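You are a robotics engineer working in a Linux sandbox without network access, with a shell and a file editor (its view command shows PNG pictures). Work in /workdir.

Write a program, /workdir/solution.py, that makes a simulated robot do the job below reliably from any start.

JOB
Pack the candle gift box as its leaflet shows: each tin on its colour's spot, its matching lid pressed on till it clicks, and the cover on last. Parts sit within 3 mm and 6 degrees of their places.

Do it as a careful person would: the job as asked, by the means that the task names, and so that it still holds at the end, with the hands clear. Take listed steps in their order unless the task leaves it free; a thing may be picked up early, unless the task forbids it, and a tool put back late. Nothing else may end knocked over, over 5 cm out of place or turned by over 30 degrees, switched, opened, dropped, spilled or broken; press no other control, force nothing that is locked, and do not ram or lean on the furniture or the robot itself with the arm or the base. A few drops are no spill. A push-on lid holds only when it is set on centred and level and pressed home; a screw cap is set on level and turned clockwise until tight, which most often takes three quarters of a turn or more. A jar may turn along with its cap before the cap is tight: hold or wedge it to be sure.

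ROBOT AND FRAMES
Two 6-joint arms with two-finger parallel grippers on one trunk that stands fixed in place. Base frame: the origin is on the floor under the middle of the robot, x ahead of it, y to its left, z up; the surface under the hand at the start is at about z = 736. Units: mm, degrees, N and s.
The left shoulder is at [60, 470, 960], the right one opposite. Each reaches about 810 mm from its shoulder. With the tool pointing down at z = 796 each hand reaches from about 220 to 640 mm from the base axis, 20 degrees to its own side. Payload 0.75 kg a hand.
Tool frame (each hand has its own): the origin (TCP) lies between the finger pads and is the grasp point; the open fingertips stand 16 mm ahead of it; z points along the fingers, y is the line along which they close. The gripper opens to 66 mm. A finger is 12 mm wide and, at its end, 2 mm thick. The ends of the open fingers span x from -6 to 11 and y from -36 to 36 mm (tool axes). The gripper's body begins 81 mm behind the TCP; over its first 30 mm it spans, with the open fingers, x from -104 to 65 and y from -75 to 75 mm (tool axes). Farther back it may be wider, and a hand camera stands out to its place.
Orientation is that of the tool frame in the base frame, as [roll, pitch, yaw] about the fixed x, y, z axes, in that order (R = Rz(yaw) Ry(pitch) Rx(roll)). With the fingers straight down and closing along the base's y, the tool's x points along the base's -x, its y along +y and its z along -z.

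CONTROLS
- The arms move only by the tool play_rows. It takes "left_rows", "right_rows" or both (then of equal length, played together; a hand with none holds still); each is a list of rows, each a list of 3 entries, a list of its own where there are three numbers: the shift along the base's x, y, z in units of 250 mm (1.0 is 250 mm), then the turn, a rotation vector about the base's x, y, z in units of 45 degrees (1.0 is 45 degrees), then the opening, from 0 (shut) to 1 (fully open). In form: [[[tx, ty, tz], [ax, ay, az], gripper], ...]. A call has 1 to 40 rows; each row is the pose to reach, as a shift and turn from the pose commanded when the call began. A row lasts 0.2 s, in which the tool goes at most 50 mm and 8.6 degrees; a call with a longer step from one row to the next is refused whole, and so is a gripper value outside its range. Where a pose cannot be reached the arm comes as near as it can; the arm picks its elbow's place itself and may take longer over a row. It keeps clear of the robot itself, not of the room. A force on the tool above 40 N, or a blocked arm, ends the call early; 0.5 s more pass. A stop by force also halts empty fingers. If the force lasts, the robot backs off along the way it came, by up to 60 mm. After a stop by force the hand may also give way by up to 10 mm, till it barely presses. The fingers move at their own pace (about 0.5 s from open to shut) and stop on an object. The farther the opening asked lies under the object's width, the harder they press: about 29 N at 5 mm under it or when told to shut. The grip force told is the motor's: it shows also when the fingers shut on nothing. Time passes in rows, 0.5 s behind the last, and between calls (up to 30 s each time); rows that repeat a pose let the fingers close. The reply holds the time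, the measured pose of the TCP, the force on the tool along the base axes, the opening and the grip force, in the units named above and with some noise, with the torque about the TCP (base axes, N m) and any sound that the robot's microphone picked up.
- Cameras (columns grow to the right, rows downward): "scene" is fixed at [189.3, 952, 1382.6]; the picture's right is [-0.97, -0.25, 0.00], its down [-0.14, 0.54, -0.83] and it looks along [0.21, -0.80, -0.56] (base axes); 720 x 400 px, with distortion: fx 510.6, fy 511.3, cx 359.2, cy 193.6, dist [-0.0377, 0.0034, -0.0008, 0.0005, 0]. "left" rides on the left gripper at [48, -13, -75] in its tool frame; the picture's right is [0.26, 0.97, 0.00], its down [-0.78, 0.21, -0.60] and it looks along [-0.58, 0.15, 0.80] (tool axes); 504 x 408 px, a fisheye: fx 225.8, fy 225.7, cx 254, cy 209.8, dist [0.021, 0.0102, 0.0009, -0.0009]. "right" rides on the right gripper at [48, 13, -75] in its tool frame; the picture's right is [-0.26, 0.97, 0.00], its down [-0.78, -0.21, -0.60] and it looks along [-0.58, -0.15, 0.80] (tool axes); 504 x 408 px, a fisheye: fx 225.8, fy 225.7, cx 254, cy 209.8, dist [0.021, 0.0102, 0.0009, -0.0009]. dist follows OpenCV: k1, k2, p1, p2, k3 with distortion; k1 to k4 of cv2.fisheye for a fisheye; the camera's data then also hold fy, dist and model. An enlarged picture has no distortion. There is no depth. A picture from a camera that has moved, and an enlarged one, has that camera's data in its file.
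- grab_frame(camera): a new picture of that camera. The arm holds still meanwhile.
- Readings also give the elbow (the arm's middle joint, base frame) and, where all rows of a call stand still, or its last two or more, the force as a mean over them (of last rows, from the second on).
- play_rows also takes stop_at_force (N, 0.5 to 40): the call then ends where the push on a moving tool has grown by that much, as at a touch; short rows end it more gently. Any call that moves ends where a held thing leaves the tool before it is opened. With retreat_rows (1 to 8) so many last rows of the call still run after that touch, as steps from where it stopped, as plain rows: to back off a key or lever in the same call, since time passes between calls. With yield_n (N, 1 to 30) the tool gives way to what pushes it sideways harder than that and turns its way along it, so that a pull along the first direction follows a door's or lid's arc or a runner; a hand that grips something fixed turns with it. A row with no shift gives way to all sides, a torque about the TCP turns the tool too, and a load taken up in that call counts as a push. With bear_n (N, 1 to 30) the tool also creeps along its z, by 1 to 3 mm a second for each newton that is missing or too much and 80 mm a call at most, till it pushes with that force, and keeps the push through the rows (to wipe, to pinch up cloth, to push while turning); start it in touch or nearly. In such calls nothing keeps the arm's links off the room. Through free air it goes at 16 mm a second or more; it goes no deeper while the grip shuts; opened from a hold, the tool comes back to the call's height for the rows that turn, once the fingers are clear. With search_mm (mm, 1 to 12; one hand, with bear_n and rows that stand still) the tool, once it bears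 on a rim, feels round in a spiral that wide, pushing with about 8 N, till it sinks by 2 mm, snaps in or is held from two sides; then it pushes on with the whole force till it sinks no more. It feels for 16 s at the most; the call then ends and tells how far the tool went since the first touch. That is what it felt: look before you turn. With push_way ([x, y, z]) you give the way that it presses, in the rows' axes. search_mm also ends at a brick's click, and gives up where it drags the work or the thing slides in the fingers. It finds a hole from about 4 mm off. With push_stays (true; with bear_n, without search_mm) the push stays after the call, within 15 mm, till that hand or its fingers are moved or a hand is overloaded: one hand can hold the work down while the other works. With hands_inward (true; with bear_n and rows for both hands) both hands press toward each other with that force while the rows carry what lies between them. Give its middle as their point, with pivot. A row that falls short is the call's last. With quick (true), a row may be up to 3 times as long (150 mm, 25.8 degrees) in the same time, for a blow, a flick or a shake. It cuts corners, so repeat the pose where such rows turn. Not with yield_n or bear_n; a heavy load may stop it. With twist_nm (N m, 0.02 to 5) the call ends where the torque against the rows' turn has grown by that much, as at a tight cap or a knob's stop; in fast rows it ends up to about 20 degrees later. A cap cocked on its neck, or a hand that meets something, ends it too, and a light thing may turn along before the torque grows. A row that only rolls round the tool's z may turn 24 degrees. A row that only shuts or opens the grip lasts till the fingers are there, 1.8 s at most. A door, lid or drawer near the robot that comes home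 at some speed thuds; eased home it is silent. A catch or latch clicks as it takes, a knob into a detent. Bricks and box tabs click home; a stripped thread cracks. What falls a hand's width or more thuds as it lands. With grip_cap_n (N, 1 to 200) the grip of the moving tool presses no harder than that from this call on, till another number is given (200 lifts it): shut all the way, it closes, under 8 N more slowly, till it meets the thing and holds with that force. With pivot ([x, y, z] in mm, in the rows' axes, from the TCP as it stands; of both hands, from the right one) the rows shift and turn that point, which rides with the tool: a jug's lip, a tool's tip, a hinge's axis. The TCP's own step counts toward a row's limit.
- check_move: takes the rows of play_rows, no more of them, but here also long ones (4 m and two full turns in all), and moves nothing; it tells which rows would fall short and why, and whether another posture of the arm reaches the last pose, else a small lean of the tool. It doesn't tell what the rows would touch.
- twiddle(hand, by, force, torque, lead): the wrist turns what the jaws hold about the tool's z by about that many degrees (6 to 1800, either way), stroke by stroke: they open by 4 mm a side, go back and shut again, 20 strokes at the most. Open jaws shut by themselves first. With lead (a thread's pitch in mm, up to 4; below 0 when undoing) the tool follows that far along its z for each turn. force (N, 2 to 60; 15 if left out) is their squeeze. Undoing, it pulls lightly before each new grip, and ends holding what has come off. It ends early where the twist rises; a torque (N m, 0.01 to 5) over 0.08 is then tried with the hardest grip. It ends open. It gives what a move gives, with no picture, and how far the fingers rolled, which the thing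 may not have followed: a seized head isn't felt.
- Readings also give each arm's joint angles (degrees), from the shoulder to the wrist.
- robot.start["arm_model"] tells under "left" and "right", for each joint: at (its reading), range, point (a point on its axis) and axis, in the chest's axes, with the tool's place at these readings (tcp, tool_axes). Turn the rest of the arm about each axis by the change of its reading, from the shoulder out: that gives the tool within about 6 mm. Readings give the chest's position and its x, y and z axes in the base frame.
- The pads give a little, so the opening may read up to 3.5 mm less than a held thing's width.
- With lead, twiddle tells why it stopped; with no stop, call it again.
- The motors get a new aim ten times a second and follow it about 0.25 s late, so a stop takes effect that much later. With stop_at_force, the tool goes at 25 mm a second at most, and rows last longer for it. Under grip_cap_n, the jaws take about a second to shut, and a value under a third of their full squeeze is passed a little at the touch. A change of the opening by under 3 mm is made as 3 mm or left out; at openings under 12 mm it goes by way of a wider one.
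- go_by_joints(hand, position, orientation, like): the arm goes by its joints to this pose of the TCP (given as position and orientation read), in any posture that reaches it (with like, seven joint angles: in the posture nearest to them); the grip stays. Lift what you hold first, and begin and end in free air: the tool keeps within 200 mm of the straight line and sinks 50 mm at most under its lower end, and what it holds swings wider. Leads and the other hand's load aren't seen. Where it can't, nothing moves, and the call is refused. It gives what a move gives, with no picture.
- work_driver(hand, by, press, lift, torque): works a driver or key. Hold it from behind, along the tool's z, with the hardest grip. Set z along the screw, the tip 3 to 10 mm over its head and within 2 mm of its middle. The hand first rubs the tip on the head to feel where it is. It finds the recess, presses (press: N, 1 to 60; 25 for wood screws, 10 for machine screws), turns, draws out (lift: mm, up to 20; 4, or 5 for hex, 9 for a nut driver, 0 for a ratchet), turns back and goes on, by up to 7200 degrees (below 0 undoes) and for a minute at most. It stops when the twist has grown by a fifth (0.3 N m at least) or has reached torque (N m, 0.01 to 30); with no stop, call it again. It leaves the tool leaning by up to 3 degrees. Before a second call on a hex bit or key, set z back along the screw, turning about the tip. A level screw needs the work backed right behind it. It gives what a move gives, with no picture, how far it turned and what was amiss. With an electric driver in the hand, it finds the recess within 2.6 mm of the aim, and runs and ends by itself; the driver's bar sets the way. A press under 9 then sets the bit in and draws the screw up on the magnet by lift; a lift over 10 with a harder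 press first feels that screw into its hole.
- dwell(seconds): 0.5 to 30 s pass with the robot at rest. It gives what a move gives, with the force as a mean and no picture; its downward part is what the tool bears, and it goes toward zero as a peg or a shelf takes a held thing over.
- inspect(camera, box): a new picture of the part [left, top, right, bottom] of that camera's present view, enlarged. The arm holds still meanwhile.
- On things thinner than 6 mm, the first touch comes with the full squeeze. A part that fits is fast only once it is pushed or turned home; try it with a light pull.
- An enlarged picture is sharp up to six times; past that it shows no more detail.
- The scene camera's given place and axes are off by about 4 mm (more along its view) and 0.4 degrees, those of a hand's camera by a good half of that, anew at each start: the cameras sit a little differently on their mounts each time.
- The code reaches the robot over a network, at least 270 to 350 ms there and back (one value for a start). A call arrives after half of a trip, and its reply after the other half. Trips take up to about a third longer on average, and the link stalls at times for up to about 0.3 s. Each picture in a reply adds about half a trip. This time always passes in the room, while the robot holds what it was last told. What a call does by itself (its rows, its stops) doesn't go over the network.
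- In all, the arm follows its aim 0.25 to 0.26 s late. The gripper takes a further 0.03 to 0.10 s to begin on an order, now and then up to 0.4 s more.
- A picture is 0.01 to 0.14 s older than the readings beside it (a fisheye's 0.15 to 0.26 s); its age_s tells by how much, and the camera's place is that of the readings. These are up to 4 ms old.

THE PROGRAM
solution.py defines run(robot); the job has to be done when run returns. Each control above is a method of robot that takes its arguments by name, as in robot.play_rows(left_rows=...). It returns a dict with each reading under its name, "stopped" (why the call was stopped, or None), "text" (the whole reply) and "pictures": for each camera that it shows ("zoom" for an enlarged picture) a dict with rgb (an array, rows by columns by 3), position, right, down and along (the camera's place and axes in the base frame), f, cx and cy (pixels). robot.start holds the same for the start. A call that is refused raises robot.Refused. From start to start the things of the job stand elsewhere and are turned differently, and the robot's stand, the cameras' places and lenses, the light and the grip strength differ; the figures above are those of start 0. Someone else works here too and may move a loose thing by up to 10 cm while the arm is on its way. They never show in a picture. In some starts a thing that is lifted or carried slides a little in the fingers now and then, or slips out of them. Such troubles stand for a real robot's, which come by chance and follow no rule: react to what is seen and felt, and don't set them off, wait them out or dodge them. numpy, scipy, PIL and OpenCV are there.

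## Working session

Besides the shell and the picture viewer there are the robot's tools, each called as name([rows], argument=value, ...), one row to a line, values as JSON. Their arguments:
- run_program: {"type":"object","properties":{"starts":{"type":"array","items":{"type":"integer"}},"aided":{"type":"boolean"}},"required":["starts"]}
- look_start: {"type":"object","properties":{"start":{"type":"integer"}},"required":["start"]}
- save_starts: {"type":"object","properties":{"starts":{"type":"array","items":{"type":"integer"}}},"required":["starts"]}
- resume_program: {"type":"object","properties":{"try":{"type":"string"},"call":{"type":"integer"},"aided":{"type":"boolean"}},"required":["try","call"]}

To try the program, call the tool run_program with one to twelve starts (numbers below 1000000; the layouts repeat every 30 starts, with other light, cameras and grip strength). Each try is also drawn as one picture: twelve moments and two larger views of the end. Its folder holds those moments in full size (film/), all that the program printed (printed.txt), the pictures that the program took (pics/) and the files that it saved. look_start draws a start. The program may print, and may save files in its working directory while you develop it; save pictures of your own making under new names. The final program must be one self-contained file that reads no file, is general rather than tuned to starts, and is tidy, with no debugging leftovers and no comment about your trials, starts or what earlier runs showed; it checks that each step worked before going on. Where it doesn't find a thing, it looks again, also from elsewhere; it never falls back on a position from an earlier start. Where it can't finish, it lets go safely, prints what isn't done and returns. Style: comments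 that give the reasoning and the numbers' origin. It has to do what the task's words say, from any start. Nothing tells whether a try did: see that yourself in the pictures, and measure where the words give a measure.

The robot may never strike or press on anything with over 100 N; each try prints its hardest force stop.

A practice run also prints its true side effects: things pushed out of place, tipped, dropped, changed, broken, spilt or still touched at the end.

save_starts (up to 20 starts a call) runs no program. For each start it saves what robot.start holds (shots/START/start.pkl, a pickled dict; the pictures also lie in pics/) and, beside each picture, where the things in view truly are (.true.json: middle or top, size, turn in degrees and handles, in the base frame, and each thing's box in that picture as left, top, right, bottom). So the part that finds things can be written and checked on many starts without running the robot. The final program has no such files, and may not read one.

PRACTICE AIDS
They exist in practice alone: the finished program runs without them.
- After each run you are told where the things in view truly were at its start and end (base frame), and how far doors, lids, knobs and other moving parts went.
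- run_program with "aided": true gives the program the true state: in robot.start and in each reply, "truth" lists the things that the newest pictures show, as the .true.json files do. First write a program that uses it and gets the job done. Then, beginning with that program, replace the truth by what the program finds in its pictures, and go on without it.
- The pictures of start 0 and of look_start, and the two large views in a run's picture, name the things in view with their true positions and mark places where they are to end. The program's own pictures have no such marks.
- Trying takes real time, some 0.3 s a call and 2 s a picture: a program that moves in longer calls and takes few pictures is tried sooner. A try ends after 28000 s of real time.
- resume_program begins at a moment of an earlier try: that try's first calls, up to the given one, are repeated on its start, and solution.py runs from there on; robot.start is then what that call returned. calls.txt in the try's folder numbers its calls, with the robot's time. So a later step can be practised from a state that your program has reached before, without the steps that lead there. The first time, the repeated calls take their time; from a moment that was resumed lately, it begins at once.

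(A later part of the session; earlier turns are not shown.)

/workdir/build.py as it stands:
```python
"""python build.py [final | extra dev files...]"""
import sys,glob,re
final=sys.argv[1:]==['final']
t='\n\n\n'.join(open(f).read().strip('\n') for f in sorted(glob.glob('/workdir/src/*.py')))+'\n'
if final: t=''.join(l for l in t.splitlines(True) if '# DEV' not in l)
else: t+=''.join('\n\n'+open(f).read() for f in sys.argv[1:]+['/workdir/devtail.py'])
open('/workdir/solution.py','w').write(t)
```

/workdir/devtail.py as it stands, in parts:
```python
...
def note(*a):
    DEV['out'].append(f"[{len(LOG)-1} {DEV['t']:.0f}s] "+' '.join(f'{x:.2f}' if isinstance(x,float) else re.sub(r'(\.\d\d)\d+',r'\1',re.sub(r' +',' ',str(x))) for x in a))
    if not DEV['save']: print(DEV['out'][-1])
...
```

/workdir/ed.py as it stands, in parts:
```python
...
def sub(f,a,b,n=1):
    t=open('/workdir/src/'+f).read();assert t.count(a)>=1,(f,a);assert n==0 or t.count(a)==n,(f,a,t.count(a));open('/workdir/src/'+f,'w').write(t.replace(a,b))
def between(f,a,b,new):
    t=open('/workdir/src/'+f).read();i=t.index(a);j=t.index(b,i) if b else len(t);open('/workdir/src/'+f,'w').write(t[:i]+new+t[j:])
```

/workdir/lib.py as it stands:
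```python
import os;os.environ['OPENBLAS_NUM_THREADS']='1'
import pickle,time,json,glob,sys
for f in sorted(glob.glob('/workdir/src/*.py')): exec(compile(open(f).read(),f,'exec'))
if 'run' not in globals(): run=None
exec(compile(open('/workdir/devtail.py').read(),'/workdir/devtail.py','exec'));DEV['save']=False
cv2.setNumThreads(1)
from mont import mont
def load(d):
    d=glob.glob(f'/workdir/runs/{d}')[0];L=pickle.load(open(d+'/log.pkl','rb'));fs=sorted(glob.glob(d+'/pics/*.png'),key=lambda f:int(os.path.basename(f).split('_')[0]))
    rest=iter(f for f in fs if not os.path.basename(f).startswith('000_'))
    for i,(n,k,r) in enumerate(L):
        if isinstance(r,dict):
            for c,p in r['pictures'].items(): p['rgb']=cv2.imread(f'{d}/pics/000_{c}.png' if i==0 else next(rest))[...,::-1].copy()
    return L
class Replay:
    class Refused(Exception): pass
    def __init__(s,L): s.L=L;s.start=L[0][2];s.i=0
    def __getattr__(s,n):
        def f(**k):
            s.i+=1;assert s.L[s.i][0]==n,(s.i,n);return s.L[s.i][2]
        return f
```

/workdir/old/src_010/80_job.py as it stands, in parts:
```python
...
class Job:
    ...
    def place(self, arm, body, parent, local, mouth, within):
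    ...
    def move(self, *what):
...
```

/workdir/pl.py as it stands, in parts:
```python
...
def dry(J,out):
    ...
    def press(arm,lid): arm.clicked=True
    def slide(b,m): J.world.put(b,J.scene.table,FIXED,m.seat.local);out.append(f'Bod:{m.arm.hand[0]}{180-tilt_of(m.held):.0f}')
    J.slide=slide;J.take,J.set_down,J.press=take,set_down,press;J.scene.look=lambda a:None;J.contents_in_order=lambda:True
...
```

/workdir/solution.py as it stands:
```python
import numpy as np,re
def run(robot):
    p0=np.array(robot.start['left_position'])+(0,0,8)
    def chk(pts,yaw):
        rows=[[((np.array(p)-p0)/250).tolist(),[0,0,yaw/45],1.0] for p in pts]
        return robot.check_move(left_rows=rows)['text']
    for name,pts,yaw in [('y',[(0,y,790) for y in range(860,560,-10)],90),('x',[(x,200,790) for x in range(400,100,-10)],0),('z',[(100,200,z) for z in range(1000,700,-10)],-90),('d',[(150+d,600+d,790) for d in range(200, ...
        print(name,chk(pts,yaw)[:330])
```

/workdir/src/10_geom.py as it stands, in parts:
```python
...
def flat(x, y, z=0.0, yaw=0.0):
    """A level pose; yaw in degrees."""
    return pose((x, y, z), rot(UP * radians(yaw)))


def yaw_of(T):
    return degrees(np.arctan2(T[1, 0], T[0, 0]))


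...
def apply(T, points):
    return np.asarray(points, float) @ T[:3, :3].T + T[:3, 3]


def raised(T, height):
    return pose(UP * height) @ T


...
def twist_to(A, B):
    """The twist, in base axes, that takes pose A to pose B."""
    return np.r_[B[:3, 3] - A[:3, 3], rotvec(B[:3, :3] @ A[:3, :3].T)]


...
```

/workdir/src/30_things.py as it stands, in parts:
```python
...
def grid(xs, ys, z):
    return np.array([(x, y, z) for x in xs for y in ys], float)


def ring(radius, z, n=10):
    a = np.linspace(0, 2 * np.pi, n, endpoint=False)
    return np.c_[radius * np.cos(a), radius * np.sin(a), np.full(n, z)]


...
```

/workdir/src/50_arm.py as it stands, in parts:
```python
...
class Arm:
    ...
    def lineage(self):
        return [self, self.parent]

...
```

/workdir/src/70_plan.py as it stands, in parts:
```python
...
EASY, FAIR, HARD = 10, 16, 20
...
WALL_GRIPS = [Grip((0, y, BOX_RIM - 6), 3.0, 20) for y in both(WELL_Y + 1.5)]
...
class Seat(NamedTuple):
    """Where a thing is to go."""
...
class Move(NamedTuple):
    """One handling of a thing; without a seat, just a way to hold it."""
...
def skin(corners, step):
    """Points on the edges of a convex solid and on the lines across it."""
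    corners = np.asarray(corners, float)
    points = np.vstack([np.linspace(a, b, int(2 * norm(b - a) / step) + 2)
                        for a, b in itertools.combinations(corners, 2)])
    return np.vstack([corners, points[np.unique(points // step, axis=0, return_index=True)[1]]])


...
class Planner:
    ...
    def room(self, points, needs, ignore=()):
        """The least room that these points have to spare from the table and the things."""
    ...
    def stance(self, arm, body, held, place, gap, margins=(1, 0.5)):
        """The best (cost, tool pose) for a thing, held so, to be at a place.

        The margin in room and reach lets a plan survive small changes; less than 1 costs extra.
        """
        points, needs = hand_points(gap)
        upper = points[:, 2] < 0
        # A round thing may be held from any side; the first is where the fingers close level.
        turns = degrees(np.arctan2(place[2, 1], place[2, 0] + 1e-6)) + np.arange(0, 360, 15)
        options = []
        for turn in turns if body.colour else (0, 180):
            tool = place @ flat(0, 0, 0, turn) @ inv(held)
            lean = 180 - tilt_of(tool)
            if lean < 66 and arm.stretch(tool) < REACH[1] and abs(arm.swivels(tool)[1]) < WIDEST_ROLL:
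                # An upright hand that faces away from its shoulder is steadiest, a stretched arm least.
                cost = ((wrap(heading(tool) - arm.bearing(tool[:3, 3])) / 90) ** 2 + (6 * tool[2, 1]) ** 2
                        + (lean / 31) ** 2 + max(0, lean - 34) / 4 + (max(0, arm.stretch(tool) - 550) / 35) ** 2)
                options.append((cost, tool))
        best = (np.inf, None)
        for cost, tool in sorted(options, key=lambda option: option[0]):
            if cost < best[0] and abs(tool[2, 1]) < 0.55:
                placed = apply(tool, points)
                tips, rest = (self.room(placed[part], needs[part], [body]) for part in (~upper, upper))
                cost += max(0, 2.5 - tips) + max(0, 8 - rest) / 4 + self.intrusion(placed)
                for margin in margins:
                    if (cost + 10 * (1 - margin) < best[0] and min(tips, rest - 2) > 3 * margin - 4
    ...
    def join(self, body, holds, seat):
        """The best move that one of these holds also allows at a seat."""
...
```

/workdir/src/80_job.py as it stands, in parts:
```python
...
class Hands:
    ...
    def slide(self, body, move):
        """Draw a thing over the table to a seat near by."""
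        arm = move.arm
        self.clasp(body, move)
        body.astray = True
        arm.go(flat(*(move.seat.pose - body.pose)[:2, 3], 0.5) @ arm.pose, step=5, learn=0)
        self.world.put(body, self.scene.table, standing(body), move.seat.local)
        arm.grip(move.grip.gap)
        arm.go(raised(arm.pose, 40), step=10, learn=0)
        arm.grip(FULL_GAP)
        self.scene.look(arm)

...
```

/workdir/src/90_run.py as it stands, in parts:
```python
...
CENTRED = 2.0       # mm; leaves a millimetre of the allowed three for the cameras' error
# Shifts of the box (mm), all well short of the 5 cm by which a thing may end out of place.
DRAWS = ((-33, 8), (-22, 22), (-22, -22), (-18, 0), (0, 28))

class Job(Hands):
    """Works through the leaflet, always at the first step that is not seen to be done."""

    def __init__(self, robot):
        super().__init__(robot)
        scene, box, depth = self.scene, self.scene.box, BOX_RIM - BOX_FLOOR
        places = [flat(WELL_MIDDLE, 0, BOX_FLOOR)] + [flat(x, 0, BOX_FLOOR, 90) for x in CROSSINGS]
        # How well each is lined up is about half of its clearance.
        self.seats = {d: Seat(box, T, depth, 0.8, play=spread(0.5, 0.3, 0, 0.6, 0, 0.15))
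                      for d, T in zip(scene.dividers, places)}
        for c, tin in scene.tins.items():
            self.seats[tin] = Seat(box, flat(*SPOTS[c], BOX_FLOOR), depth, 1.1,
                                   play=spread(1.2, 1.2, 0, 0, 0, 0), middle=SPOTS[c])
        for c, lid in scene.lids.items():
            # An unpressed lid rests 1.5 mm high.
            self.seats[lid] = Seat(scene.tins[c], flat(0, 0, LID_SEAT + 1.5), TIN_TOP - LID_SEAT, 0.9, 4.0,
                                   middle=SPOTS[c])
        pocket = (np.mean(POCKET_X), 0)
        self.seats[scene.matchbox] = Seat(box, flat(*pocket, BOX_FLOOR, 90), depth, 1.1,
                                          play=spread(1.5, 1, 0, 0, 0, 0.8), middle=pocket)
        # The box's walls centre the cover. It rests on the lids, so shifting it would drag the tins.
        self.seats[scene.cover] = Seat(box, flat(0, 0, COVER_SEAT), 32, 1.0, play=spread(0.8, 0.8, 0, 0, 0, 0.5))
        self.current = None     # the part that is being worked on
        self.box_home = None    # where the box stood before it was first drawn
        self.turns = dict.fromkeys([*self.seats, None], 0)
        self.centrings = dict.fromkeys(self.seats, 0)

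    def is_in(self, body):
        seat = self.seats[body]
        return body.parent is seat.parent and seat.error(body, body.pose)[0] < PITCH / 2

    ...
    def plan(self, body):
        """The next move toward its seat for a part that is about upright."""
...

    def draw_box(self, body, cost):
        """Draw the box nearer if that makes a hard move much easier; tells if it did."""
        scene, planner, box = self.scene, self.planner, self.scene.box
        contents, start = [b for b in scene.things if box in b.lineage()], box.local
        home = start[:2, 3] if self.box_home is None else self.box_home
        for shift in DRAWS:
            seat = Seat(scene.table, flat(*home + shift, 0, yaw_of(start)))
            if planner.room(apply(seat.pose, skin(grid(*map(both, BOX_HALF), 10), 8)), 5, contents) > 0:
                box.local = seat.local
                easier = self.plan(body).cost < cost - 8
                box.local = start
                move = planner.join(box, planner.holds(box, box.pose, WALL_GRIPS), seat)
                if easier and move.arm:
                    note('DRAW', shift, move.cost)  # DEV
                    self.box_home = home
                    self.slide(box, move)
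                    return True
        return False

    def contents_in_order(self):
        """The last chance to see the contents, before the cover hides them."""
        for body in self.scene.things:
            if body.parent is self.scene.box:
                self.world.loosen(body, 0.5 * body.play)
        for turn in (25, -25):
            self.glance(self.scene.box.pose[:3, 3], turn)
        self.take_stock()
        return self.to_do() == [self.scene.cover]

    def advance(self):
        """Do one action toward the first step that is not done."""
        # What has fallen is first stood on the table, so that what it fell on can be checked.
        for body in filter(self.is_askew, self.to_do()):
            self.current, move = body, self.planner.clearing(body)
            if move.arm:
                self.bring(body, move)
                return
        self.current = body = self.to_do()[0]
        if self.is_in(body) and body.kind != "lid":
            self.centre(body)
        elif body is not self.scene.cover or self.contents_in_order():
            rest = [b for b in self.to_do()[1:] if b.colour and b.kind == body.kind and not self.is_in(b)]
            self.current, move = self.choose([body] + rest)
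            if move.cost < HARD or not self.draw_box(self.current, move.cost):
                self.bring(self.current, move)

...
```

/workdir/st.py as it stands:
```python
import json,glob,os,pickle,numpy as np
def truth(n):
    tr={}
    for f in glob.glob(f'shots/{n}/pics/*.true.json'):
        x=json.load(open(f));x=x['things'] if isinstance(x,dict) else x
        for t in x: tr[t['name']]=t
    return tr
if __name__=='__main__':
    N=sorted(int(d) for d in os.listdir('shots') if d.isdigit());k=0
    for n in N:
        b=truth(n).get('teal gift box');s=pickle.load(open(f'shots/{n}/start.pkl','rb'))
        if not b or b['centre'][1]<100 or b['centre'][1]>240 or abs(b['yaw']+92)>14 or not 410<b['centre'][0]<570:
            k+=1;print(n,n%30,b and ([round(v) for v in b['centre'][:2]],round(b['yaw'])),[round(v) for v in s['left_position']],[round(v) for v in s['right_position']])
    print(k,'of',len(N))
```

```bash
cd /workdir && cat src/00_head.py src/30_things.py src/50_arm.py
```

```text
"""Pack the candle gift box."""
import itertools
from typing import NamedTuple

import cv2
import numpy as np
from numpy import degrees, radians
from numpy.linalg import inv, norm
from scipy.linalg import block_diag, eigvalsh
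from scipy.spatial import ConvexHull
from scipy.spatial.transform import Rotation

HANDS = ("left", "right")
UP = np.array([0.0, 0.0, 1.0])


# ---------------------------------------------------------------- the kit
# Sizes were measured by fitting these models to close pictures of the parts.
# Each thing's frame lies in the middle of its foot, x along its length, z up.

TABLE_Z = 738.0  # the given 736 mm, give or take the stand; refined by the cameras

# The box: x points to the matchbox pocket. Its walls are 3 mm thick.
BOX_HALF, BOX_RIM, BOX_FLOOR = (105.8, 62.2), 32.6, 3.2
WELL_X, WELL_Y, POCKET_X = (-103.0, 75.9), 59.3, (78.9, 103.0)
WELL_MIDDLE, PITCH, SPOT_RADIUS = -13.5, 60.5, 16.8
# The colours in the leaflet's order, and where their spots are printed.
COLOURS = ("orange", "blue", "green", "yellow", "pink", "purple")
SPOTS = {colour: (WELL_MIDDLE + PITCH * (1 - i % 3), PITCH * (i // 3 - 0.5))
         for i, colour in enumerate(COLOURS)}
CROSSINGS = (WELL_MIDDLE + PITCH / 2, WELL_MIDDLE - PITCH / 2)

LONG_HALF, SHORT_HALF, DIVIDER_HEIGHT = 88.5, 58.4, 27.9
RACK_SLOTS, RACK_FLOOR = (36.0, 0.0, -36.0), 5.0
TIN_RADIUS, TIN_SHOULDER, TIN_TOP, NECK_RADIUS, LABEL = 26.0, 31.0, 41.6, 24.0, (4.2, 26.2)
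LID_RADIUS, LID_HEIGHT, LID_SEAT = 26.3, 13.9, 29.7
MATCHBOX_HALF, MATCHBOX_HEIGHT = (54.9, 9.8), 42.0
COVER_HALF, COVER_TOP, BOW_TOP, COVER_SEAT = (110.6, 67.0), 34.8, 57.0, 15.2
SHEET_HALF, SHEET_LENGTH, SHEET_LEAN = 210.0, 306.0, radians(29.7)


def both(half):
    return -half, half


def box_solids():
    (x, y), walls = BOX_HALF, (0, BOX_RIM)
    solids = [block(both(x), (s * WELL_Y, s * y), walls, "teal") for s in (-1, 1)]
    solids += [block(xs, both(WELL_Y), walls, "teal")
               for xs in ((-x, WELL_X[0]), (WELL_X[1], POCKET_X[0]), (POCKET_X[1], x))]
    solids += [block(WELL_X, both(WELL_Y), (0, BOX_FLOOR), "cream"),
               block(POCKET_X, both(WELL_Y), (0, BOX_FLOOR), "teal")]
    solids += [Drum(SPOT_RADIUS, (2, BOX_FLOOR + 0.02), c, SPOTS[c]) for c in COLOURS]
    # Pairs of ribs, 3.8 mm apart and bevelled at the top, guide the dividers' ends.
    for s in (-1, 1):
        rib = [(s * 1.9, BOX_FLOOR), (s * 4.9, BOX_FLOOR), (s * 4.9, 30.1), (s * 1.9, 28.5)]
        for wall, inward in zip(WELL_X, (4.1, -4.1)):
            solids.append(Hull([(wall + d, u, z) for d in (0, inward) for u, z in rib], "teal"))
        for at, side in itertools.product(CROSSINGS, (-1, 1)):
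            solids.append(Hull([(at + u, side * (WELL_Y - d), z)
                                for d in (0, 4.1) for u, z in rib], "teal"))
    return solids


def shade_solid(x, y, half_x, half_y):
    """The dark round a packed part, where no edge of the box shows any more."""
    solid = block((x - half_x, x + half_x), (y - half_y, y + half_y), (0, 22), "shade")
    solid.points, solid.ways = solid.points[:0], solid.ways[:0]
    return solid


def divider_solids(half, notches, web):
    """A 3 mm card; at each notch only the web's heights are left."""
    ends = [-half] + [at + d for at in notches for d in both(2.0)] + [half]
    solids = [block(ends[i:i + 2], both(1.4), (0, DIVIDER_HEIGHT), "card")
              for i in range(0, len(ends), 2)]
    return solids + [block((at - 2, at + 2), both(1.4), web, "card") for at in notches]


def rack_solids():
    grooves = [block(both(half + 3), (y - 2.8, y + 2.8), (11, 12.22), "groove")
               for half, y in zip((LONG_HALF, SHORT_HALF, SHORT_HALF), RACK_SLOTS)]
    return [block(both(100), both(48), (0, 12.2), "wood")] + grooves


def tin_solids(colour):
    """Body, neck, label and wax."""
    return [Drum(TIN_RADIUS - 0.05, (0, TIN_SHOULDER), "metal"),
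            Drum(NECK_RADIUS, (TIN_SHOULDER, TIN_TOP - 0.5), "metal"),
            Drum(TIN_RADIUS, LABEL, colour),
            Drum(21.8, (TIN_TOP - 0.1, TIN_TOP), colour)]


def lid_solids(colour, z=0.0):
    return [Drum(LID_RADIUS, (z, z + LID_HEIGHT), colour)]


def matchbox_solids():
    xs, ys, top = both(MATCHBOX_HALF[0]), both(MATCHBOX_HALF[1]), MATCHBOX_HEIGHT
    strikers = [block(xs, ys, zs, "brown") for zs in ((0, 0.05), (top - 0.05, top))]
    return [block(xs, ys, (0.05, top - 0.05), "paper")] + strikers


def cover_solids():
    """Shell, two ribbons, and the bow, whose folds are not modelled."""
    (x, y), ribbon = COVER_HALF, both(9.2)
    return [block(both(x), both(y), (0, COVER_TOP), "teal"),
            block(both(x + 0.1), ribbon, (0, COVER_TOP + 0.1), "gold"),
            block(ribbon, both(y + 0.1), (0, COVER_TOP + 0.1), "gold"),
            block(both(31), both(10.5), (COVER_TOP, BOW_TOP + 1), "blind")]


def on_sheet(x, up, proud=0.0):
    """A point of the leaflet, which leans back from its foot."""
    s, c = np.sin(SHEET_LEAN), np.cos(SHEET_LEAN)
    return x, up * s - proud * c, up * c + proud * s


def leaflet_solids():
    """The sheet and its boldest drawing, the shut box from above."""
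    def patch(xs, ups, proud, paint):
        return Hull([on_sheet(*p) for p in itertools.product(xs, ups, (-2, proud))], paint)
    return [patch(both(SHEET_HALF), (0, SHEET_LENGTH), 0, "sheet"),
            patch((45, 157.5), (17, 84.5), 0.05, "teal"),
            patch((45, 157.5), (46.1, 55.5), 0.1, "gold"),
            patch((96.6, 106), (17, 84.5), 0.1, "gold")]


def finger_solids(side):
    """A finger, y counted outward from its pad: the exact tip, and the rest roughly."""
    tip = [(x, y, 15.7) for x in (-0.3, 9.6) for y in (0, 1.8)]
    tip += [(18, 0, -25), (18.1, 18.3, -25), (-14.1, 3.6, -25), (-14.1, 18.3, -25)]
    rest = [(x, y, z) for z, xs, ys in ((-14, (-13, 16.5), (-0.3, 14)), (-40, (-36, 27), (-0.5, 23)),
                                        (-54, (-36, 27), (-1, 23)), (-82, (-26, 20), (-1, 24)))
            for x in xs for y in ys]
    mirror = np.array([1, side, 1])
    knuckle = list(itertools.product((-10, 24), (15, 35), (-60, -38)))
    return [Hull(tip * mirror, "finger"), Hull(rest * mirror, "blind"), Hull(knuckle * mirror, "blind")]


# The gripper's rail, its motor, and the bracket that stands out at its back (tool axes).
PALM = (((-26, 22), (-76, 76), (-108, -81)), ((-30, 25), (-28, 28), (-215, -108)),
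        ((-106, -30), (-24, 24), (-160, -100)))

# Ranges of hue (degrees), saturation and value by which a paint is searched for.
HUES = {
    "orange": (10, 36, 0.5, 1, 0.4, 1), "yellow": (39, 64, 0.42, 1, 0.4, 1),
    "green": (100, 152, 0.28, 1, 0.25, 1), "blue": (200, 234, 0.48, 1, 0.25, 1),
    "purple": (250, 293, 0.28, 1, 0.2, 1), "pink": (297, 356, 0.15, 0.65, 0.45, 1),
    "teal": (150, 206, 0.22, 1, 0.08, 0.6), "gold": (36, 64, 0.35, 1, 0.35, 1),
    "wood": (16, 43, 0.33, 0.8, 0.25, 1), "brown": (-14, 22, 0.24, 0.62, 0.25, 0.85),
    "white": (0, 360, 0, 0.26, 0.5, 1), "card": (22, 48, 0.25, 0.62, 0.25, 1),
}


def grid(xs, ys, z):
    return np.array([(x, y, z) for x in xs for y in ys], float)


def ring(radius, z, n=10):
    a = np.linspace(0, 2 * np.pi, n, endpoint=False)
    return np.c_[radius * np.cos(a), radius * np.sin(a), np.full(n, z)]


def outline(x, y, z):
    return np.vstack([grid(np.linspace(-x, x, 7)[1:-1], both(y), z),
                      grid(both(x), np.linspace(-y, y, 5)[1:-1], z)])


def probes(body):
    """How a thing is recognised: groups of (paint, 1 if there or -1 if not, points)."""
    kind, colour = body.kind, body.colour
    if colour:
        top, radius = body.high[2], body.solids[-1].radius
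        return [(colour, 1, ring(radius - 5, top)), (colour, 1, ring(9, top, 5)),
                (colour, -1, ring(radius + 5, top, 14))]
    if kind == "box":
        spots = [(c, 1, ring(9, top, 4) + (*SPOTS[c], 0)) for c, top in body.tops.items()]
        return 2 * [("teal", 1, outline(104, 61, BOX_RIM - 6))] + spots
    if kind == "cover":
        return [("teal", 1, grid((-100, -60, -20, 20, 60, 100), (-58, -22, 22, 58), COVER_TOP)),
                ("gold", 1, grid((-100, -75, -50, 50, 75, 100), both(4), COVER_TOP)),
                ("gold", 1, grid(both(4), (-58, -40, -25, 25, 40, 58), COVER_TOP))]
    if kind == "rack":
        return [("wood", 1, outline(94, 42, 12)), ("wood", -1, outline(107, 55, 12)),
                ("wood", 1, grid((-60, 0, 60), both(18), 12))]
    if kind == "matchbox":
        return [("brown", 1, grid(np.linspace(-49, 49, 7), both(4), MATCHBOX_HEIGHT))] * 2 + [
            ("brown", -1, outline(61, 16, MATCHBOX_HEIGHT))]
    return [("teal", 1, np.array([on_sheet(x, u) for x in (53, 86, 116, 150) for u in (27, 74)])),
            ("gold", 1, np.array([on_sheet(x, 51) for x in (55, 78, 124, 148)]
                                 + [on_sheet(101, u) for u in (27, 74)])),
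            ("white", 1, np.array([on_sheet(x, u) for x in (19, 35, 168, 184) for u in (27, 74)]))]
# ---------------------------------------------------------------- the arms

class Trouble(Exception):
    """A step did not go as planned."""


JOINTS = [0, 1, 3, 4, 5, 6]     # the third of the seven readings belongs to no joint
WRIST_LENGTH = 200.0            # wrist to TCP, from the arm model
REACH = (180.0, 598.0)          # shoulder to wrist; the arm is straight at 606 mm
FULL_GAP = 66.0
TOUCH = 7.0                     # N upward; friction alone shows as 3 N
STRAIGHT_DOWN = np.diag([-1.0, 1.0, -1.0])
# A joint stops short of its aim by its friction, and hangs below it by its load
# (for a lever of 500 mm). Both were measured by swinging the joints to and fro.
FRICTION = radians([0.18, 0.68, 0.38, 0.12, 0.10, 0.22])
SAG = radians([0.0, 1.15, 0.7, 3.0, 1.5, 0.0])
# N mm a radian, from how far the joints gave way under a push of 35 N.
STIFFNESS = np.array([240, 240, 240, 60, 70, 60]) * 1000.0
# The cameras' places in the tool frame, as the task gives them.
LENS_PLACE = {"left": (48, -13, -75), "right": (48, 13, -75)}


def tool_axes(yaw, lean):
    """Fingers down, camera facing yaw, the wrist leaning back from there (degrees).

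    The fingers always close along a level line, so upright things stay upright.
    """
    return rot(UP * radians(yaw)) @ rot((0, -radians(lean), 0)) @ STRAIGHT_DOWN


def heading(T):
    """The yaw of tool_axes for a tool pose."""
    return degrees(np.arctan2(-T[0, 1], T[1, 1]))


def wrist_of(T):
    return T[:3, 3] - WRIST_LENGTH * T[:3, 2]


class Arm:
    """One arm. Its joints' zero errors and its camera's seat are part of the estimate."""

    solids, known = (), True

    def __init__(self, robot, world, hand):
        self.robot, self.world, self.hand = robot, world, hand
        start, model = robot.start, robot.start["arm_model"][hand]
        chest = np.array(start["chest position"], float)
        self.zero = radians(model["at"])[JOINTS]
        self.limits = radians(model["range"])[JOINTS]
        self.points = np.array(model["point"])[JOINTS] + chest
        self.axes = unit(np.array(model["axis"])[JOINTS])
        self.home = pose(model["tcp"] + chest, squared_up(np.array(model["tool_axes"]).T))
        self.shoulder = self.points[1]
        self.q = self.zero.copy()
        self.read(start)
        self.mount = inv(self.chain(self.q)[0]) @ Picture(self, start["pictures"][hand]).read

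        self.parent = world.add("stand", [], None, pose(self.shoulder), spread(2, 2, 1, 0.6, 0.6, 0.3))
        self.offsets = np.zeros(6)
        world.enrol(self, radians([1.2, 0.7, 0.7, 3.5, 2.0, 2.0]))
        # However the joints are off, the fingertips are within some 5 mm of their reading.
        J, own = self.chain(self.q)[1][:3], np.ix_(self.index, self.index)
        world.cov[own] = inv(inv(world.cov[own]) + J.T @ J / 5 ** 2)
        self.tool = world.add("palm", [block(*b, "blind") for b in PALM], self, np.eye(4), np.zeros(6))
        self.lens = world.add("lens", [], self.tool, pose(LENS_PLACE[hand], self.mount[:3, :3]),
                              spread(1.8, 1.8, 2.2, 0.3, 0.3, 0.3))
        self.fingers = {s: world.add("finger", finger_solids(s), self.tool, np.eye(4), np.zeros(6))
                        for s in (-1, 1)}
        self.set_fingers()

        # Rows count from the commanded pose, which is not told. At the start it points
        # straight down, and the arm hangs below it by its sag.
        aim = self.chain(self.q + self.sag(self.q))[0]
        self.command = pose(aim[:3, 3], tool_axes(heading(aim), 0))
        self.side = np.zeros(6)         # which way each joint last moved, from -1 to 1
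        self.trim = np.zeros((2, 6))    # learnt extra aim, after moving down and after up
        self.opening = 1.0
        self.held, self.held_gap, self.held_width = None, 0.0, 0.0
        self.clicked = self.stopped = False

    # -- kinematics

    def chain(self, q):
        """The tool's pose, its Jacobian and the joints' axes for these angles."""
        T, points, axes = np.eye(4), [], []
        for axis, point, turn in zip(self.axes, self.points, q - self.zero):
            points.append(apply(T, point))
            axes.append(T[:3, :3] @ axis)
            R = rot(axis * turn)
            T = T @ pose(point - R @ point, R)
        T, axes = T @ self.home, np.array(axes)
        return T, np.c_[np.cross(axes, T[:3, 3] - np.array(points)), axes].T

    def solve(self, T, q):
        """Joint angles near q for a pose of the bare chain, or None."""
        q = q.copy()
        for _ in range(40):
            now, J = self.chain(q)
            error = twist_to(now, T)
            if np.abs(error).max() < 1e-5:
                return q
            step = np.linalg.lstsq(J, error, rcond=None)[0]
            q += step * min(1.0, 0.3 / np.abs(step).max())
        return None

    def stand(self):
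        return self.parent.pose @ pose(-self.shoulder)

    def true_pose(self, q):
        return self.stand() @ self.chain(q + self.offsets)[0]

    @property
    def pose(self):
        return self.true_pose(self.q)

    def sensitivity(self, points, pulls):
        (T, J), S = self.chain(self.q + self.offsets), self.stand()
        pulls, arms = pulls @ S[:3, :3], apply(inv(S), points) - T[:3, 3]
        return np.c_[pulls, np.cross(arms, pulls)] @ J

    def correct(self, change):
        self.offsets = self.offsets + change

    def lineage(self):
        return [self, self.parent]

    def stretch(self, T):
        return norm(wrist_of(T) - self.parent.local[:3, 3])

    def bearing(self, point):
        """The direction from the shoulder to a point (degrees)."""
        x, y, _ = point - self.shoulder
        return degrees(np.arctan2(y, x))

    def swivels(self, T):
        """A heading's two parts: the turn of the whole arm, and that of the hand on it."""
        bearing = self.bearing(wrist_of(T))
        return bearing, wrap(heading(T) - bearing)

    def angles_for(self, T, near=None, margin=0.0):
        """The readings at which the tool truly has this pose, or None."""
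        if near is None:    # elbow up, hand down
            bearing, roll = self.swivels(T)
            near = radians([-bearing, 15, 85, 0, 80, roll])
        q = self.solve(inv(self.stand()) @ T, near + self.offsets)
        if q is None:
            return None
        q -= self.offsets
        margin = radians(0.3 + margin)
        return q if ((q > self.limits[:, 0] + margin) & (q < self.limits[:, 1] - margin)).all() else None

    def reaches(self, T, margin=0.0):
        """In reach, and clear of the straight wrist, where it would flip (mm, degrees)."""
        if not REACH[0] < self.stretch(T) < REACH[1] - margin:
            return False
        q = self.angles_for(T, margin=0.5 + 0.35 * margin)
        return q is not None and q[4] > radians(8 + 0.4 * margin)

    def sag(self, q):
        """The hand's weight acts about 120 mm behind the TCP."""
        T, J = self.chain(q)
        return SAG * (J[2] + np.cross(J[3:].T, -120 * T[:3, 2])[:, 2]) / 500

    # -- moving

    def read(self, reply):
        h = self.hand
        T = pose(reply[h + "_position"],
                 Rotation.from_euler("xyz", reply[h + "_orientation"], degrees=True).as_matrix())
        self.q = radians(reply[h + "_joint angles"])[JOINTS]
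        self.refine(T)
        self.gap = reply[h + "_finger_gap"]
        self.force = np.array(reply[h + "_ft_force"], float)

    def refine(self, T):
        """Angles are told to 0.1 degrees, a millimetre at the tool; a pose tells them finer."""
        q = self.solve(T, self.q)
        if q is not None:
            self.q = q

    def set_fingers(self):
        for side, finger in self.fingers.items():
            finger.local = pose((0, side * self.gap / 2, 0))

    def aim(self, q):
        """The pose to command so that the joints come to rest at q."""
        up = (1 + self.side) / 2
        extra = self.sag(q) + FRICTION * self.side + (1 - up) * self.trim[0] + up * self.trim[1]
        return self.chain(q + extra)[0]

    def send(self, aims, **options):
        """Play commanded poses, split up as the limits of rows and calls demand."""
        steps, last = [], self.command
        for aim in aims:
            twist = twist_to(last, aim)
            n = int(max(norm(twist[:3]) / 48, degrees(norm(twist[3:])) / 8.4)) + 1
            steps += [twisted(last, twist * (i + 1) / n) for i in range(n)]
            last = aim
        for first in range(0, len(steps), 40):
            part = steps[first:first + 40]
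            twists = [twist_to(self.command, T) for T in part]
            rows = [[(t[:3] / 250).tolist(), (degrees(t[3:]) / 45).tolist(), float(self.opening)]
                    for t in twists]
            try:
                reply = self.robot.play_rows(**{self.hand + "_rows": rows}, **options)
            except self.robot.Refused as refusal:
                raise Trouble(f"a move was refused: {refusal}") from None
            self.read(reply)
            self.set_fingers()
            self.command = part[-1]
            self.clicked |= any(sound in str(reply.get("heard")) for sound in ("snap", "click"))
            if reply["stopped"]:
                # The robot now takes the measured pose for the commanded one.
                self.command, self.stopped = self.chain(self.q)[0], True
                raise Trouble(reply["stopped"].split(";")[0])
            if self.held and not self.holds():
                raise Trouble(f"the {self.held.name} has slipped out")
        return reply

    def holds(self):
        """Fingers that lose a thing close further."""
        return self.gap > max(0.4 * self.held_gap, self.held_gap - 6)

    def back_off(self, height):
        """Rise from a stop into free air, and tell from the joints what is commanded."""
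        q = self.q
        self.send([raised(self.command, height * u) for u in (0.25, 0.5, 0.75, 1, 1, 1)])
        self.side = np.clip((self.q - q) / radians(0.3), -1, 1)
        self.command, self.stopped = self.aim(self.q), False

    def follow(self, path, rest=2, learn=0.5):
        """Go through joint angles, aiming past each joint's friction; learn from the miss."""
        aims, last = [], self.q
        for q in path:
            before = self.side
            self.side = np.clip(before + (q - last) / radians(0.08), -1, 1)
            if not aims and np.abs((self.side - before) * FRICTION).max() > radians(0.3):
                aims.append(self.aim(last))     # take up the slack, so that all start together
            aims.append(self.aim(q))
            last = q
        start = self.q
        self.send(aims + aims[-1:] * rest)
        moved = (np.abs(self.side) == 1) & (np.ptp([start, *path], axis=0) > radians(0.25))
        miss = np.clip(last - self.q, -radians(1), radians(1)) * moved
        # A joint that never stirred lacked aim toward its goal, whichever way it was led last.
        side = np.where(np.abs(self.q - start) < radians(0.04), np.sign(miss), self.side)
        same = np.array([side < 0, side > 0])
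        self.trim = np.clip(self.trim + learn * miss * np.where(same, 1, 0.4), -0.08, 0.08)

    def line(self, start, goal, step):
        """Poses from start to goal, easing in and out. The wrist goes straight, so it
        stays in reach; the tool's height changes evenly."""
        turn = sum(self.swivels(goal)) - sum(self.swivels(start))
        lean = rotvec(rot(-UP * radians(turn)) @ goal[:3, :3] @ start[:3, :3].T)
        length = max(norm(goal[:3, 3] - start[:3, 3]), 6 * np.hypot(turn, degrees(norm(lean))))
        n = int(1.3 * length / step) + 1
        poses = []
        for u in np.arange(1, n + 1) / n:
            u -= 0.3 * np.sin(2 * np.pi * u) / (2 * np.pi)
            R = rot(UP * radians(turn) * u) @ rot(lean * u) @ start[:3, :3]
            place = (1 - u) * wrist_of(start) + u * wrist_of(goal) + WRIST_LENGTH * R[:, 2]
            place[2] = (1 - u) * start[2, 3] + u * goal[2, 3]
            poses.append(pose(place, R))
        return poses

    def go(self, *goals, step=40.0, rest=2, learn=0.5):
        """Move the tool through true poses, step mm a row at most."""
        path, q, start = [], self.q, self.pose
        for goal in goals:
            for T in self.line(start, goal, step):
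                q = self.angles_for(T, q)
                if q is None:
                    raise Trouble(f"the {self.hand} arm cannot reach {T[:3, 3].round()}")
                path.append(q)
            start = goal
        self.follow(path, rest, learn)

    def settle(self, goal, within, tries=3):
        """Come to rest on a pose in free air, every joint ready to go on downward.

        An approach from the same side repeats within a millimetre, so each one is
        trimmed by the miss of the one before. After so many tries less and less is asked.
        """
        q, above = self.angles_for(goal, self.q), self.angles_for(raised(goal, 5), self.q)
        if q is None or above is None:
            raise Trouble(f"the {self.hand} arm cannot reach {goal[:3, 3].round()}")
        down = q - above
        side = np.where(np.abs(down) > radians(0.04), np.sign(down), np.where(self.side < 0, -1, 1))
        for attempt in range(tries + 10):
            error, allowed = twist_to(self.pose, goal), within * 1.2 ** max(0, attempt - tries)
            note('  settle', attempt, tw(error))  # DEV
            if norm(error[:2]) < allowed and abs(error[2]) < 1.5 * allowed and norm(error[3:]) < allowed / 80:
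                return
            if self.force[2] > TOUCH and error[2] < -2:
                raise Trouble(f"something is in the {self.hand} hand's way")
            past = np.clip(side * (self.q - q), 0, radians(0.7))
            back = side * (np.maximum(np.abs(down), radians(0.25)) + past)
            self.follow([q - back, q - back, q - back / 2, q], learn=max(0.3, 1 / (attempt + 1.5)))

    def edge(self, goal, within, tries=6):
        """Creep the last millimetres to a pose where there is no room to take a run-up."""
        for _ in range(tries):
            self.go(goal, learn=0.4)
            error = twist_to(self.pose, goal)
            note('  edge', tw(error), self.force)  # DEV
            if norm(error[:2]) < within and error[2] > -2 * within:
                return

    def grip(self, gap, **options):
        """Set the fingers' gap (mm) with the arm at rest."""
        self.opening = float(np.clip(gap / FULL_GAP, 0, 1))
        return self.send([self.command] * 3, **options)

    def push(self, point, more):
        """Add a force at a point of the hand that is in touch, without slipping sideways."""
        torque = self.sensitivity(point[None], np.asarray(more, float)[None])[0]
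        q = self.solve(self.command, self.q)
        aims = [self.chain(q + torque / STIFFNESS * u)[0] for u in (0.33, 0.67, 1, 1, 1)]
        return self.send(aims)
```

```bash
cd /workdir && python st.py; python - <<'E'
from st import *
for n in (70,100,121,72,109):
    t=truth(n)
    print(n,{k[:14]:([round(v) for v in x['centre'][:2]],round(x.get('yaw',0))) for k,x in t.items() if 'tin' not in k})
E
```

```text
17 17 ([564, -6], -80) [346, 71, 1022] [431, -366, 1019]
70 10 ([563, -393], -130) [285, -36, 952] [347, -371, 1014]
72 12 ([566, -2], -90) [285, 50, 1051] [432, -348, 1027]
100 10 ([517, -217], -130) [188, 472, 914] [187, -468, 913]
109 19 ([286, 844], -45) [365, 445, 1009] [350, -1, 957]
121 1 ([594, 16], -93) [282, 65, 1048] [300, -189, 1082]
130 10 ([563, -393], -130) [283, -47, 952] [349, -442, 1071]
132 12 ([566, -2], -90) [349, 56, 1034] [412, -312, 974]
137 17 ([564, -6], -80) [349, 53, 996] [377, -319, 1043]
220 10 ([563, -393], -130) [352, -10, 955] [375, -459, 1002]
227 17 ([564, -6], -80) [341, 90, 984] [420, -274, 1036]
257 17 ([564, -6], -80) [341, 93, 1028] [332, -254, 1048]
12 of 100
70 {'teal gift box': ([563, -393], -130), 'long divider': ([659, -158], -127), 'short divider': ([601, -114], -127), 'long matchbox': ([473, -257], -143), 'teal box cover': ([750, -245], -132)}
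100 {'teal gift box': ([517, -217], -130), 'long divider': ([613, 19], -127), 'short divider': ([555, 62], -127), 'long matchbox': ([427, -81], -143), 'teal box cover': ([704, -68], -132)}
121 {'teal gift box': ([594, 16], -93), 'long divider': ([500, 274], -98), 'short divider': ([429, 284], -98), 'long matchbox': ([478, 86], -68), 'teal box cover': ([609, 271], -92)}
72 {'teal gift box': ([566, -2], -90), 'long divider': ([438, 202], -93), 'short divider': ([366, 205], -93), 'long matchbox': ([444, 8], -106), 'teal box cover': ([546, 235], -90)}
109 {'teal gift box': ([286, 844], -45), 'long divider': ([54, 897], -55), 'short divider': ([-5, 857], -55), 'long matchbox': ([199, 746], -36), 'teal box cover': ([120, 1006], -45)}
```

```bash
cd /workdir && cat > tmp/e7.py <<'E'
import sys;sys.path.insert(0,'/workdir')
from ed import *
P='src/70_plan.py'
sub(P,'''        # A round thing may be held from any side; the first is where the fingers close level.
        turns = degrees(np.arctan2(place[2, 1], place[2, 0] + 1e-6)) + np.arange(0, 360, 15)
        options = []
        for turn in turns if body.colour else (0, 180):
            tool = place @ flat(0, 0, 0, turn) @ inv(held)
''','''        # A round thing may be held from any side; the first is where the fingers close level.
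        turns = degrees(np.arctan2(place[2, 1], place[2, 0] + 1e-6)) + np.arange(0, 360, 15)
        # Closing fingers swivel the cover on the table, so at a pinch they may come at it askew.
        skews = (0, -14, 14) if body.kind == "cover" and np.allclose(place, body.pose) else [0]
        options = []
        for turn, skew in itertools.product(turns if body.colour else (0, 180), skews):
            tool = place @ flat(0, 0, 0, turn + skew) @ inv(held)
''')
sub(P,"options.append((cost, tool))","options.append((cost + abs(skew) / 2, tool))")
J='src/80_job.py'
sub(J,"arm.go(flat(*(move.seat.pose - body.pose)[:2, 3], 0.5) @ arm.pose, step=5, learn=0)","arm.go(raised(move.seat.pose @ inv(body.pose) @ arm.pose, 0.5), step=5, learn=0)")
R='src/90_run.py'
between(R,"# Shifts of the box (mm)","\n\nclass Job",'''# Shifts and turns of the box, well short of the 5 cm and 30 degrees by which a thing may end out of place.
DRAWS = list(itertools.product([(0, 0, 0), *ring(18, 0, 8), *ring(36, 0, 12)], (0, -11, 11, -21, 21)))
''')
between(R,"    def draw_box(self","    def contents_in_order",'''    def draw_box(self, body, cost):
        """Draw the box nearer, or round, if that makes a hard move much easier; tells if it did."""
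        scene, planner, box = self.scene, self.planner, self.scene.box
        if cost < HARD or self.draws[body] >= 2:
            return False
        self.draws[body] += 1
        contents, start = [b for b in scene.things if box in b.lineage()], box.local
        home = start if self.box_home is None else self.box_home
        holds, best = planner.holds(box, box.pose, WALL_GRIPS), Move(cost - 6)
        for shift, turn in DRAWS:
            seat = Seat(scene.table, flat(*home[:3, 3] + shift, yaw_of(home) + turn))
            if planner.room(apply(seat.pose, skin(grid(*map(both, BOX_HALF), 10), 8)), 5, contents) > 0:
                box.local = seat.local
                cost = self.plan(body).cost + abs(turn) / 10
                box.local = start
                if cost < best.cost and (move := planner.join(box, holds, seat)).arm:
                    best = move._replace(cost=cost)
        if best.arm:
            note('DRAW', body.name, tw(twist_to(start, best.seat.local)), best.cost)  # DEV
            self.box_home = home
            self.slide(box, best)
        return bool(best.arm)

''')
sub(R,"            if move.cost < HARD or not self.draw_box(self.current, move.cost):\n","            if not self.draw_box(self.current, move.cost):\n")
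sub(R,'''        if self.is_in(body) and body.kind != "lid":
''','''        # The tins leave the fingers no room at the box's wall, so it is placed for the cover before them.
        if body.kind == "tin" and not any(map(self.is_in, self.scene.tins.values())):
            if self.draw_box(self.scene.cover, self.plan(self.scene.cover).cost):
                return
        if self.is_in(body) and body.kind != "lid":
''')
sub(R,"        self.centrings = dict.fromkeys(self.seats, 0)\n","        self.centrings, self.draws = dict.fromkeys(self.seats, 0), dict.fromkeys(self.seats, 0)\n")
E
python tmp/e7.py; python --version; sed -i "s/out.append(f'Bod:{m.arm.hand\[0\]}{180-tilt_of(m.held):.0f}')/out.append(f'Bod:{m.arm.hand[0]}{180-tilt_of(m.held):.0f}@{b.pose[:2,3].round()}{yaw_of(b.pose):.0f}')/" pl.py; time python pl.py '[(n,0,0) for n in (70,72,100,109,121,17)]' v
```

```text
Python 3.13.15
(70, 0, 0) [] ['cover'] 6 16 lod:r34 fid:r20 sed:r20 ort:r0 blt:r0 grt:r0 yet:r0 pit:r0 put:r10 orl:r0 bll:r0 grl:r0 yel:r0 pil:r0 pul:r10 mam:r0
(72, 0, 0) [] [] 18 25 lod:l40 Bod:l27@[544. -24.]-90 Bod:l27@[548.  -2.]-90 fid:l40 sed:l20 ort:r20 blt:r27 grt:r10 grt:l10 yet:r40 pit:r0 pit:l34 put:r27 put:l27 orl:r20 bll:r27 grl:r20 grl:l10 yel:r27 pil:r0 pil:l34 pul:r0 pul:l27 mam:r20 coc:l50
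(100, 0, 0) [] ['cover'] 58 16 lod:r40 fid:r34 sed:r34 ort:r0 blt:r0 grt:r10 yet:r0 pit:r0 put:r10 orl:r0 bll:r0 grl:r10 pil:r0 pul:r10 yel:r27 mam:r0
(109, 0, 0) [] [] 4 17 lod:l0 fid:l10 sed:l10 ort:l0 blt:l0 grt:l0 yet:l10 pit:l0 put:l0 orl:l0 bll:l0 grl:l0 yel:l0 pil:l0 pul:l0 mam:l0 coc:l0
(121, 0, 0) [] ['long divider', 'matchbox', 'cover'] 27 21 Bod:l40@[594.  44.]-93 fid:l34 sed:l27 ort:r34 blt:r20 blt:l27 grt:r10 grt:l20 pit:r0 pit:l40 put:r34 put:l27 yet:r45 orl:r34 bll:r10 bll:l27 grl:l34 pul:l34 yel:r45 pil:r0 pil:l40
(17, 0, 0) [] [] 16 23 lod:l34 Bod:l34@[542.  16.]-80 Bod:l20@[531.   2.]-80 fid:l20 fid:r34 sed:l20 ort:r20 blt:r27 grt:r34 pit:r34 put:r34 put:l34 yet:r45 orl:r20 bll:r27 grl:r34 yel:r27 pil:r34 pul:r0 pul:l34 mam:l27 mam:r20 coc:l34
    yellow lid intr 6 cost 6 head -30
    orange lid intr 3 cost 5 head -90
    yellow lid intr 57 cost 61 head -90
    long divider intr 0 cost 17 head -93
    first short divider intr 0 cost 18 head -93
    cover intr 0 cost 15 head -90
    pink lid intr 0 cost 16 head 30
    first short divider intr 0 cost 15 head -85Traceback (most recent call last):
  File "/workdir/tmp/e7.py", line 4, in <module>
    sub(P,'''        # A round thing may be held from any side; the first is where the fingers close level.
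    ~~~^^^^^^^^^^^^^^^^^^^^^^^^^^^^^^^^^^^^^^^^^^^^^^^^^^^^^^^^^^^^^^^^^^^^^^^^^^^^^^^^^^^^^^^^^^^^^^^^^^^^
            turns = degrees(np.arctan2(place[2, 1], place[2, 0] + 1e-6)) + np.arange(0, 360, 15)
            ^^^^^^^^^^^^^^^^^^^^^^^^^^^^^^^^^^^^^^^^^^^^^^^^^^^^^^^^^^^^^^^^^^^^^^^^^^^^^^^^^^^^
    ...<9 lines>...
                tool = place @ flat(0, 0, 0, turn + skew) @ inv(held)
                ^^^^^^^^^^^^^^^^^^^^^^^^^^^^^^^^^^^^^^^^^^^^^^^^^^^^^
    ''')
    ^^^^
  File "/workdir/ed.py", line 3, in sub
    t=open('/workdir/src/'+f).read();assert t.count(a)>=1,(f,a);assert n==0 or t.count(a)==n,(f,a,t.count(a));open('/workdir/src/'+f,'w').write(t.replace(a,b))
      ~~~~^^^^^^^^^^^^^^^^^^^
FileNotFoundError: [Errno 2] No such file or directory: '/workdir/src/src/70_plan.py'

real	1m6.434s
user	2m9.906s
sys	0m0.071s
```

```bash
cd /workdir && sed -i "s#'src/#'#" tmp/e7.py && python tmp/e7.py; time timeout 550 python pl.py '[(n,0,0) for n in (70,72,121,17)]' v
```

```text
(70, 0, 0) [] [] 6 17 lod:r34 fid:r20 sed:r20 ort:r0 blt:r0 grt:r0 yet:r0 pit:r0 put:r10 orl:r0 bll:r0 grl:r0 yel:r0 pil:r0 pul:r10 mam:r0 coc:r45
(72, 0, 0) [] [] 28 23 lod:l40 Bod:l34@[566.  -2.]-101 fid:l34 sed:l27 Bod:l34@[548.  -2.]-79 ort:r20 blt:r27 grt:r34 yet:r40 pit:r0 pit:l34 put:r27 put:l20 orl:r20 bll:r27 grl:r34 yel:r34 pil:r0 pil:l34 pul:r0 pul:l20 mam:r20 coc:l40
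(121, 0, 0) [] [] 46 26 Bod:l34@[594.  34.]-72 lod:l34 Bod:l34@[594.  34.]-93 fid:l34 sed:l27 Bod:l34@[594.  16.]-72 ort:r27 blt:r34 grt:r10 grt:l20 put:r34 put:l27 pit:r0 pit:l40 yet:r45 orl:r27 bll:r10 bll:l34 grl:l34 pul:l34 yel:r45 pil:r0 pil:l40 mam:l27 mam:r34 coc:l50
(17, 0, 0) [] [] 43 24 lod:l34 Bod:l34@[546.  25.]-91 fid:l34 sed:l20 ort:r20 blt:r34 grt:r10 grt:l34 pit:r0 pit:l34 put:r34 put:l34 yet:r45 orl:r20 bll:r34 grl:l20 yel:r34 pil:r0 pil:l34 pul:r0 pul:l34 mam:l34 mam:r20 coc:l40
    yellow lid intr 6 cost 6 head -30
    cover intr 0 cost 18 head 34
    pink lid intr 0 cost 16 head 30
    matchbox intr 0 cost 15 head -68
    cover intr 0 cost 15 head -92
real	1m11.805s
user	2m2.932s
sys	0m0.099s
```

```bash
cd /workdir && python build.py && python -c "import solution"
```

```text
(no output)
```

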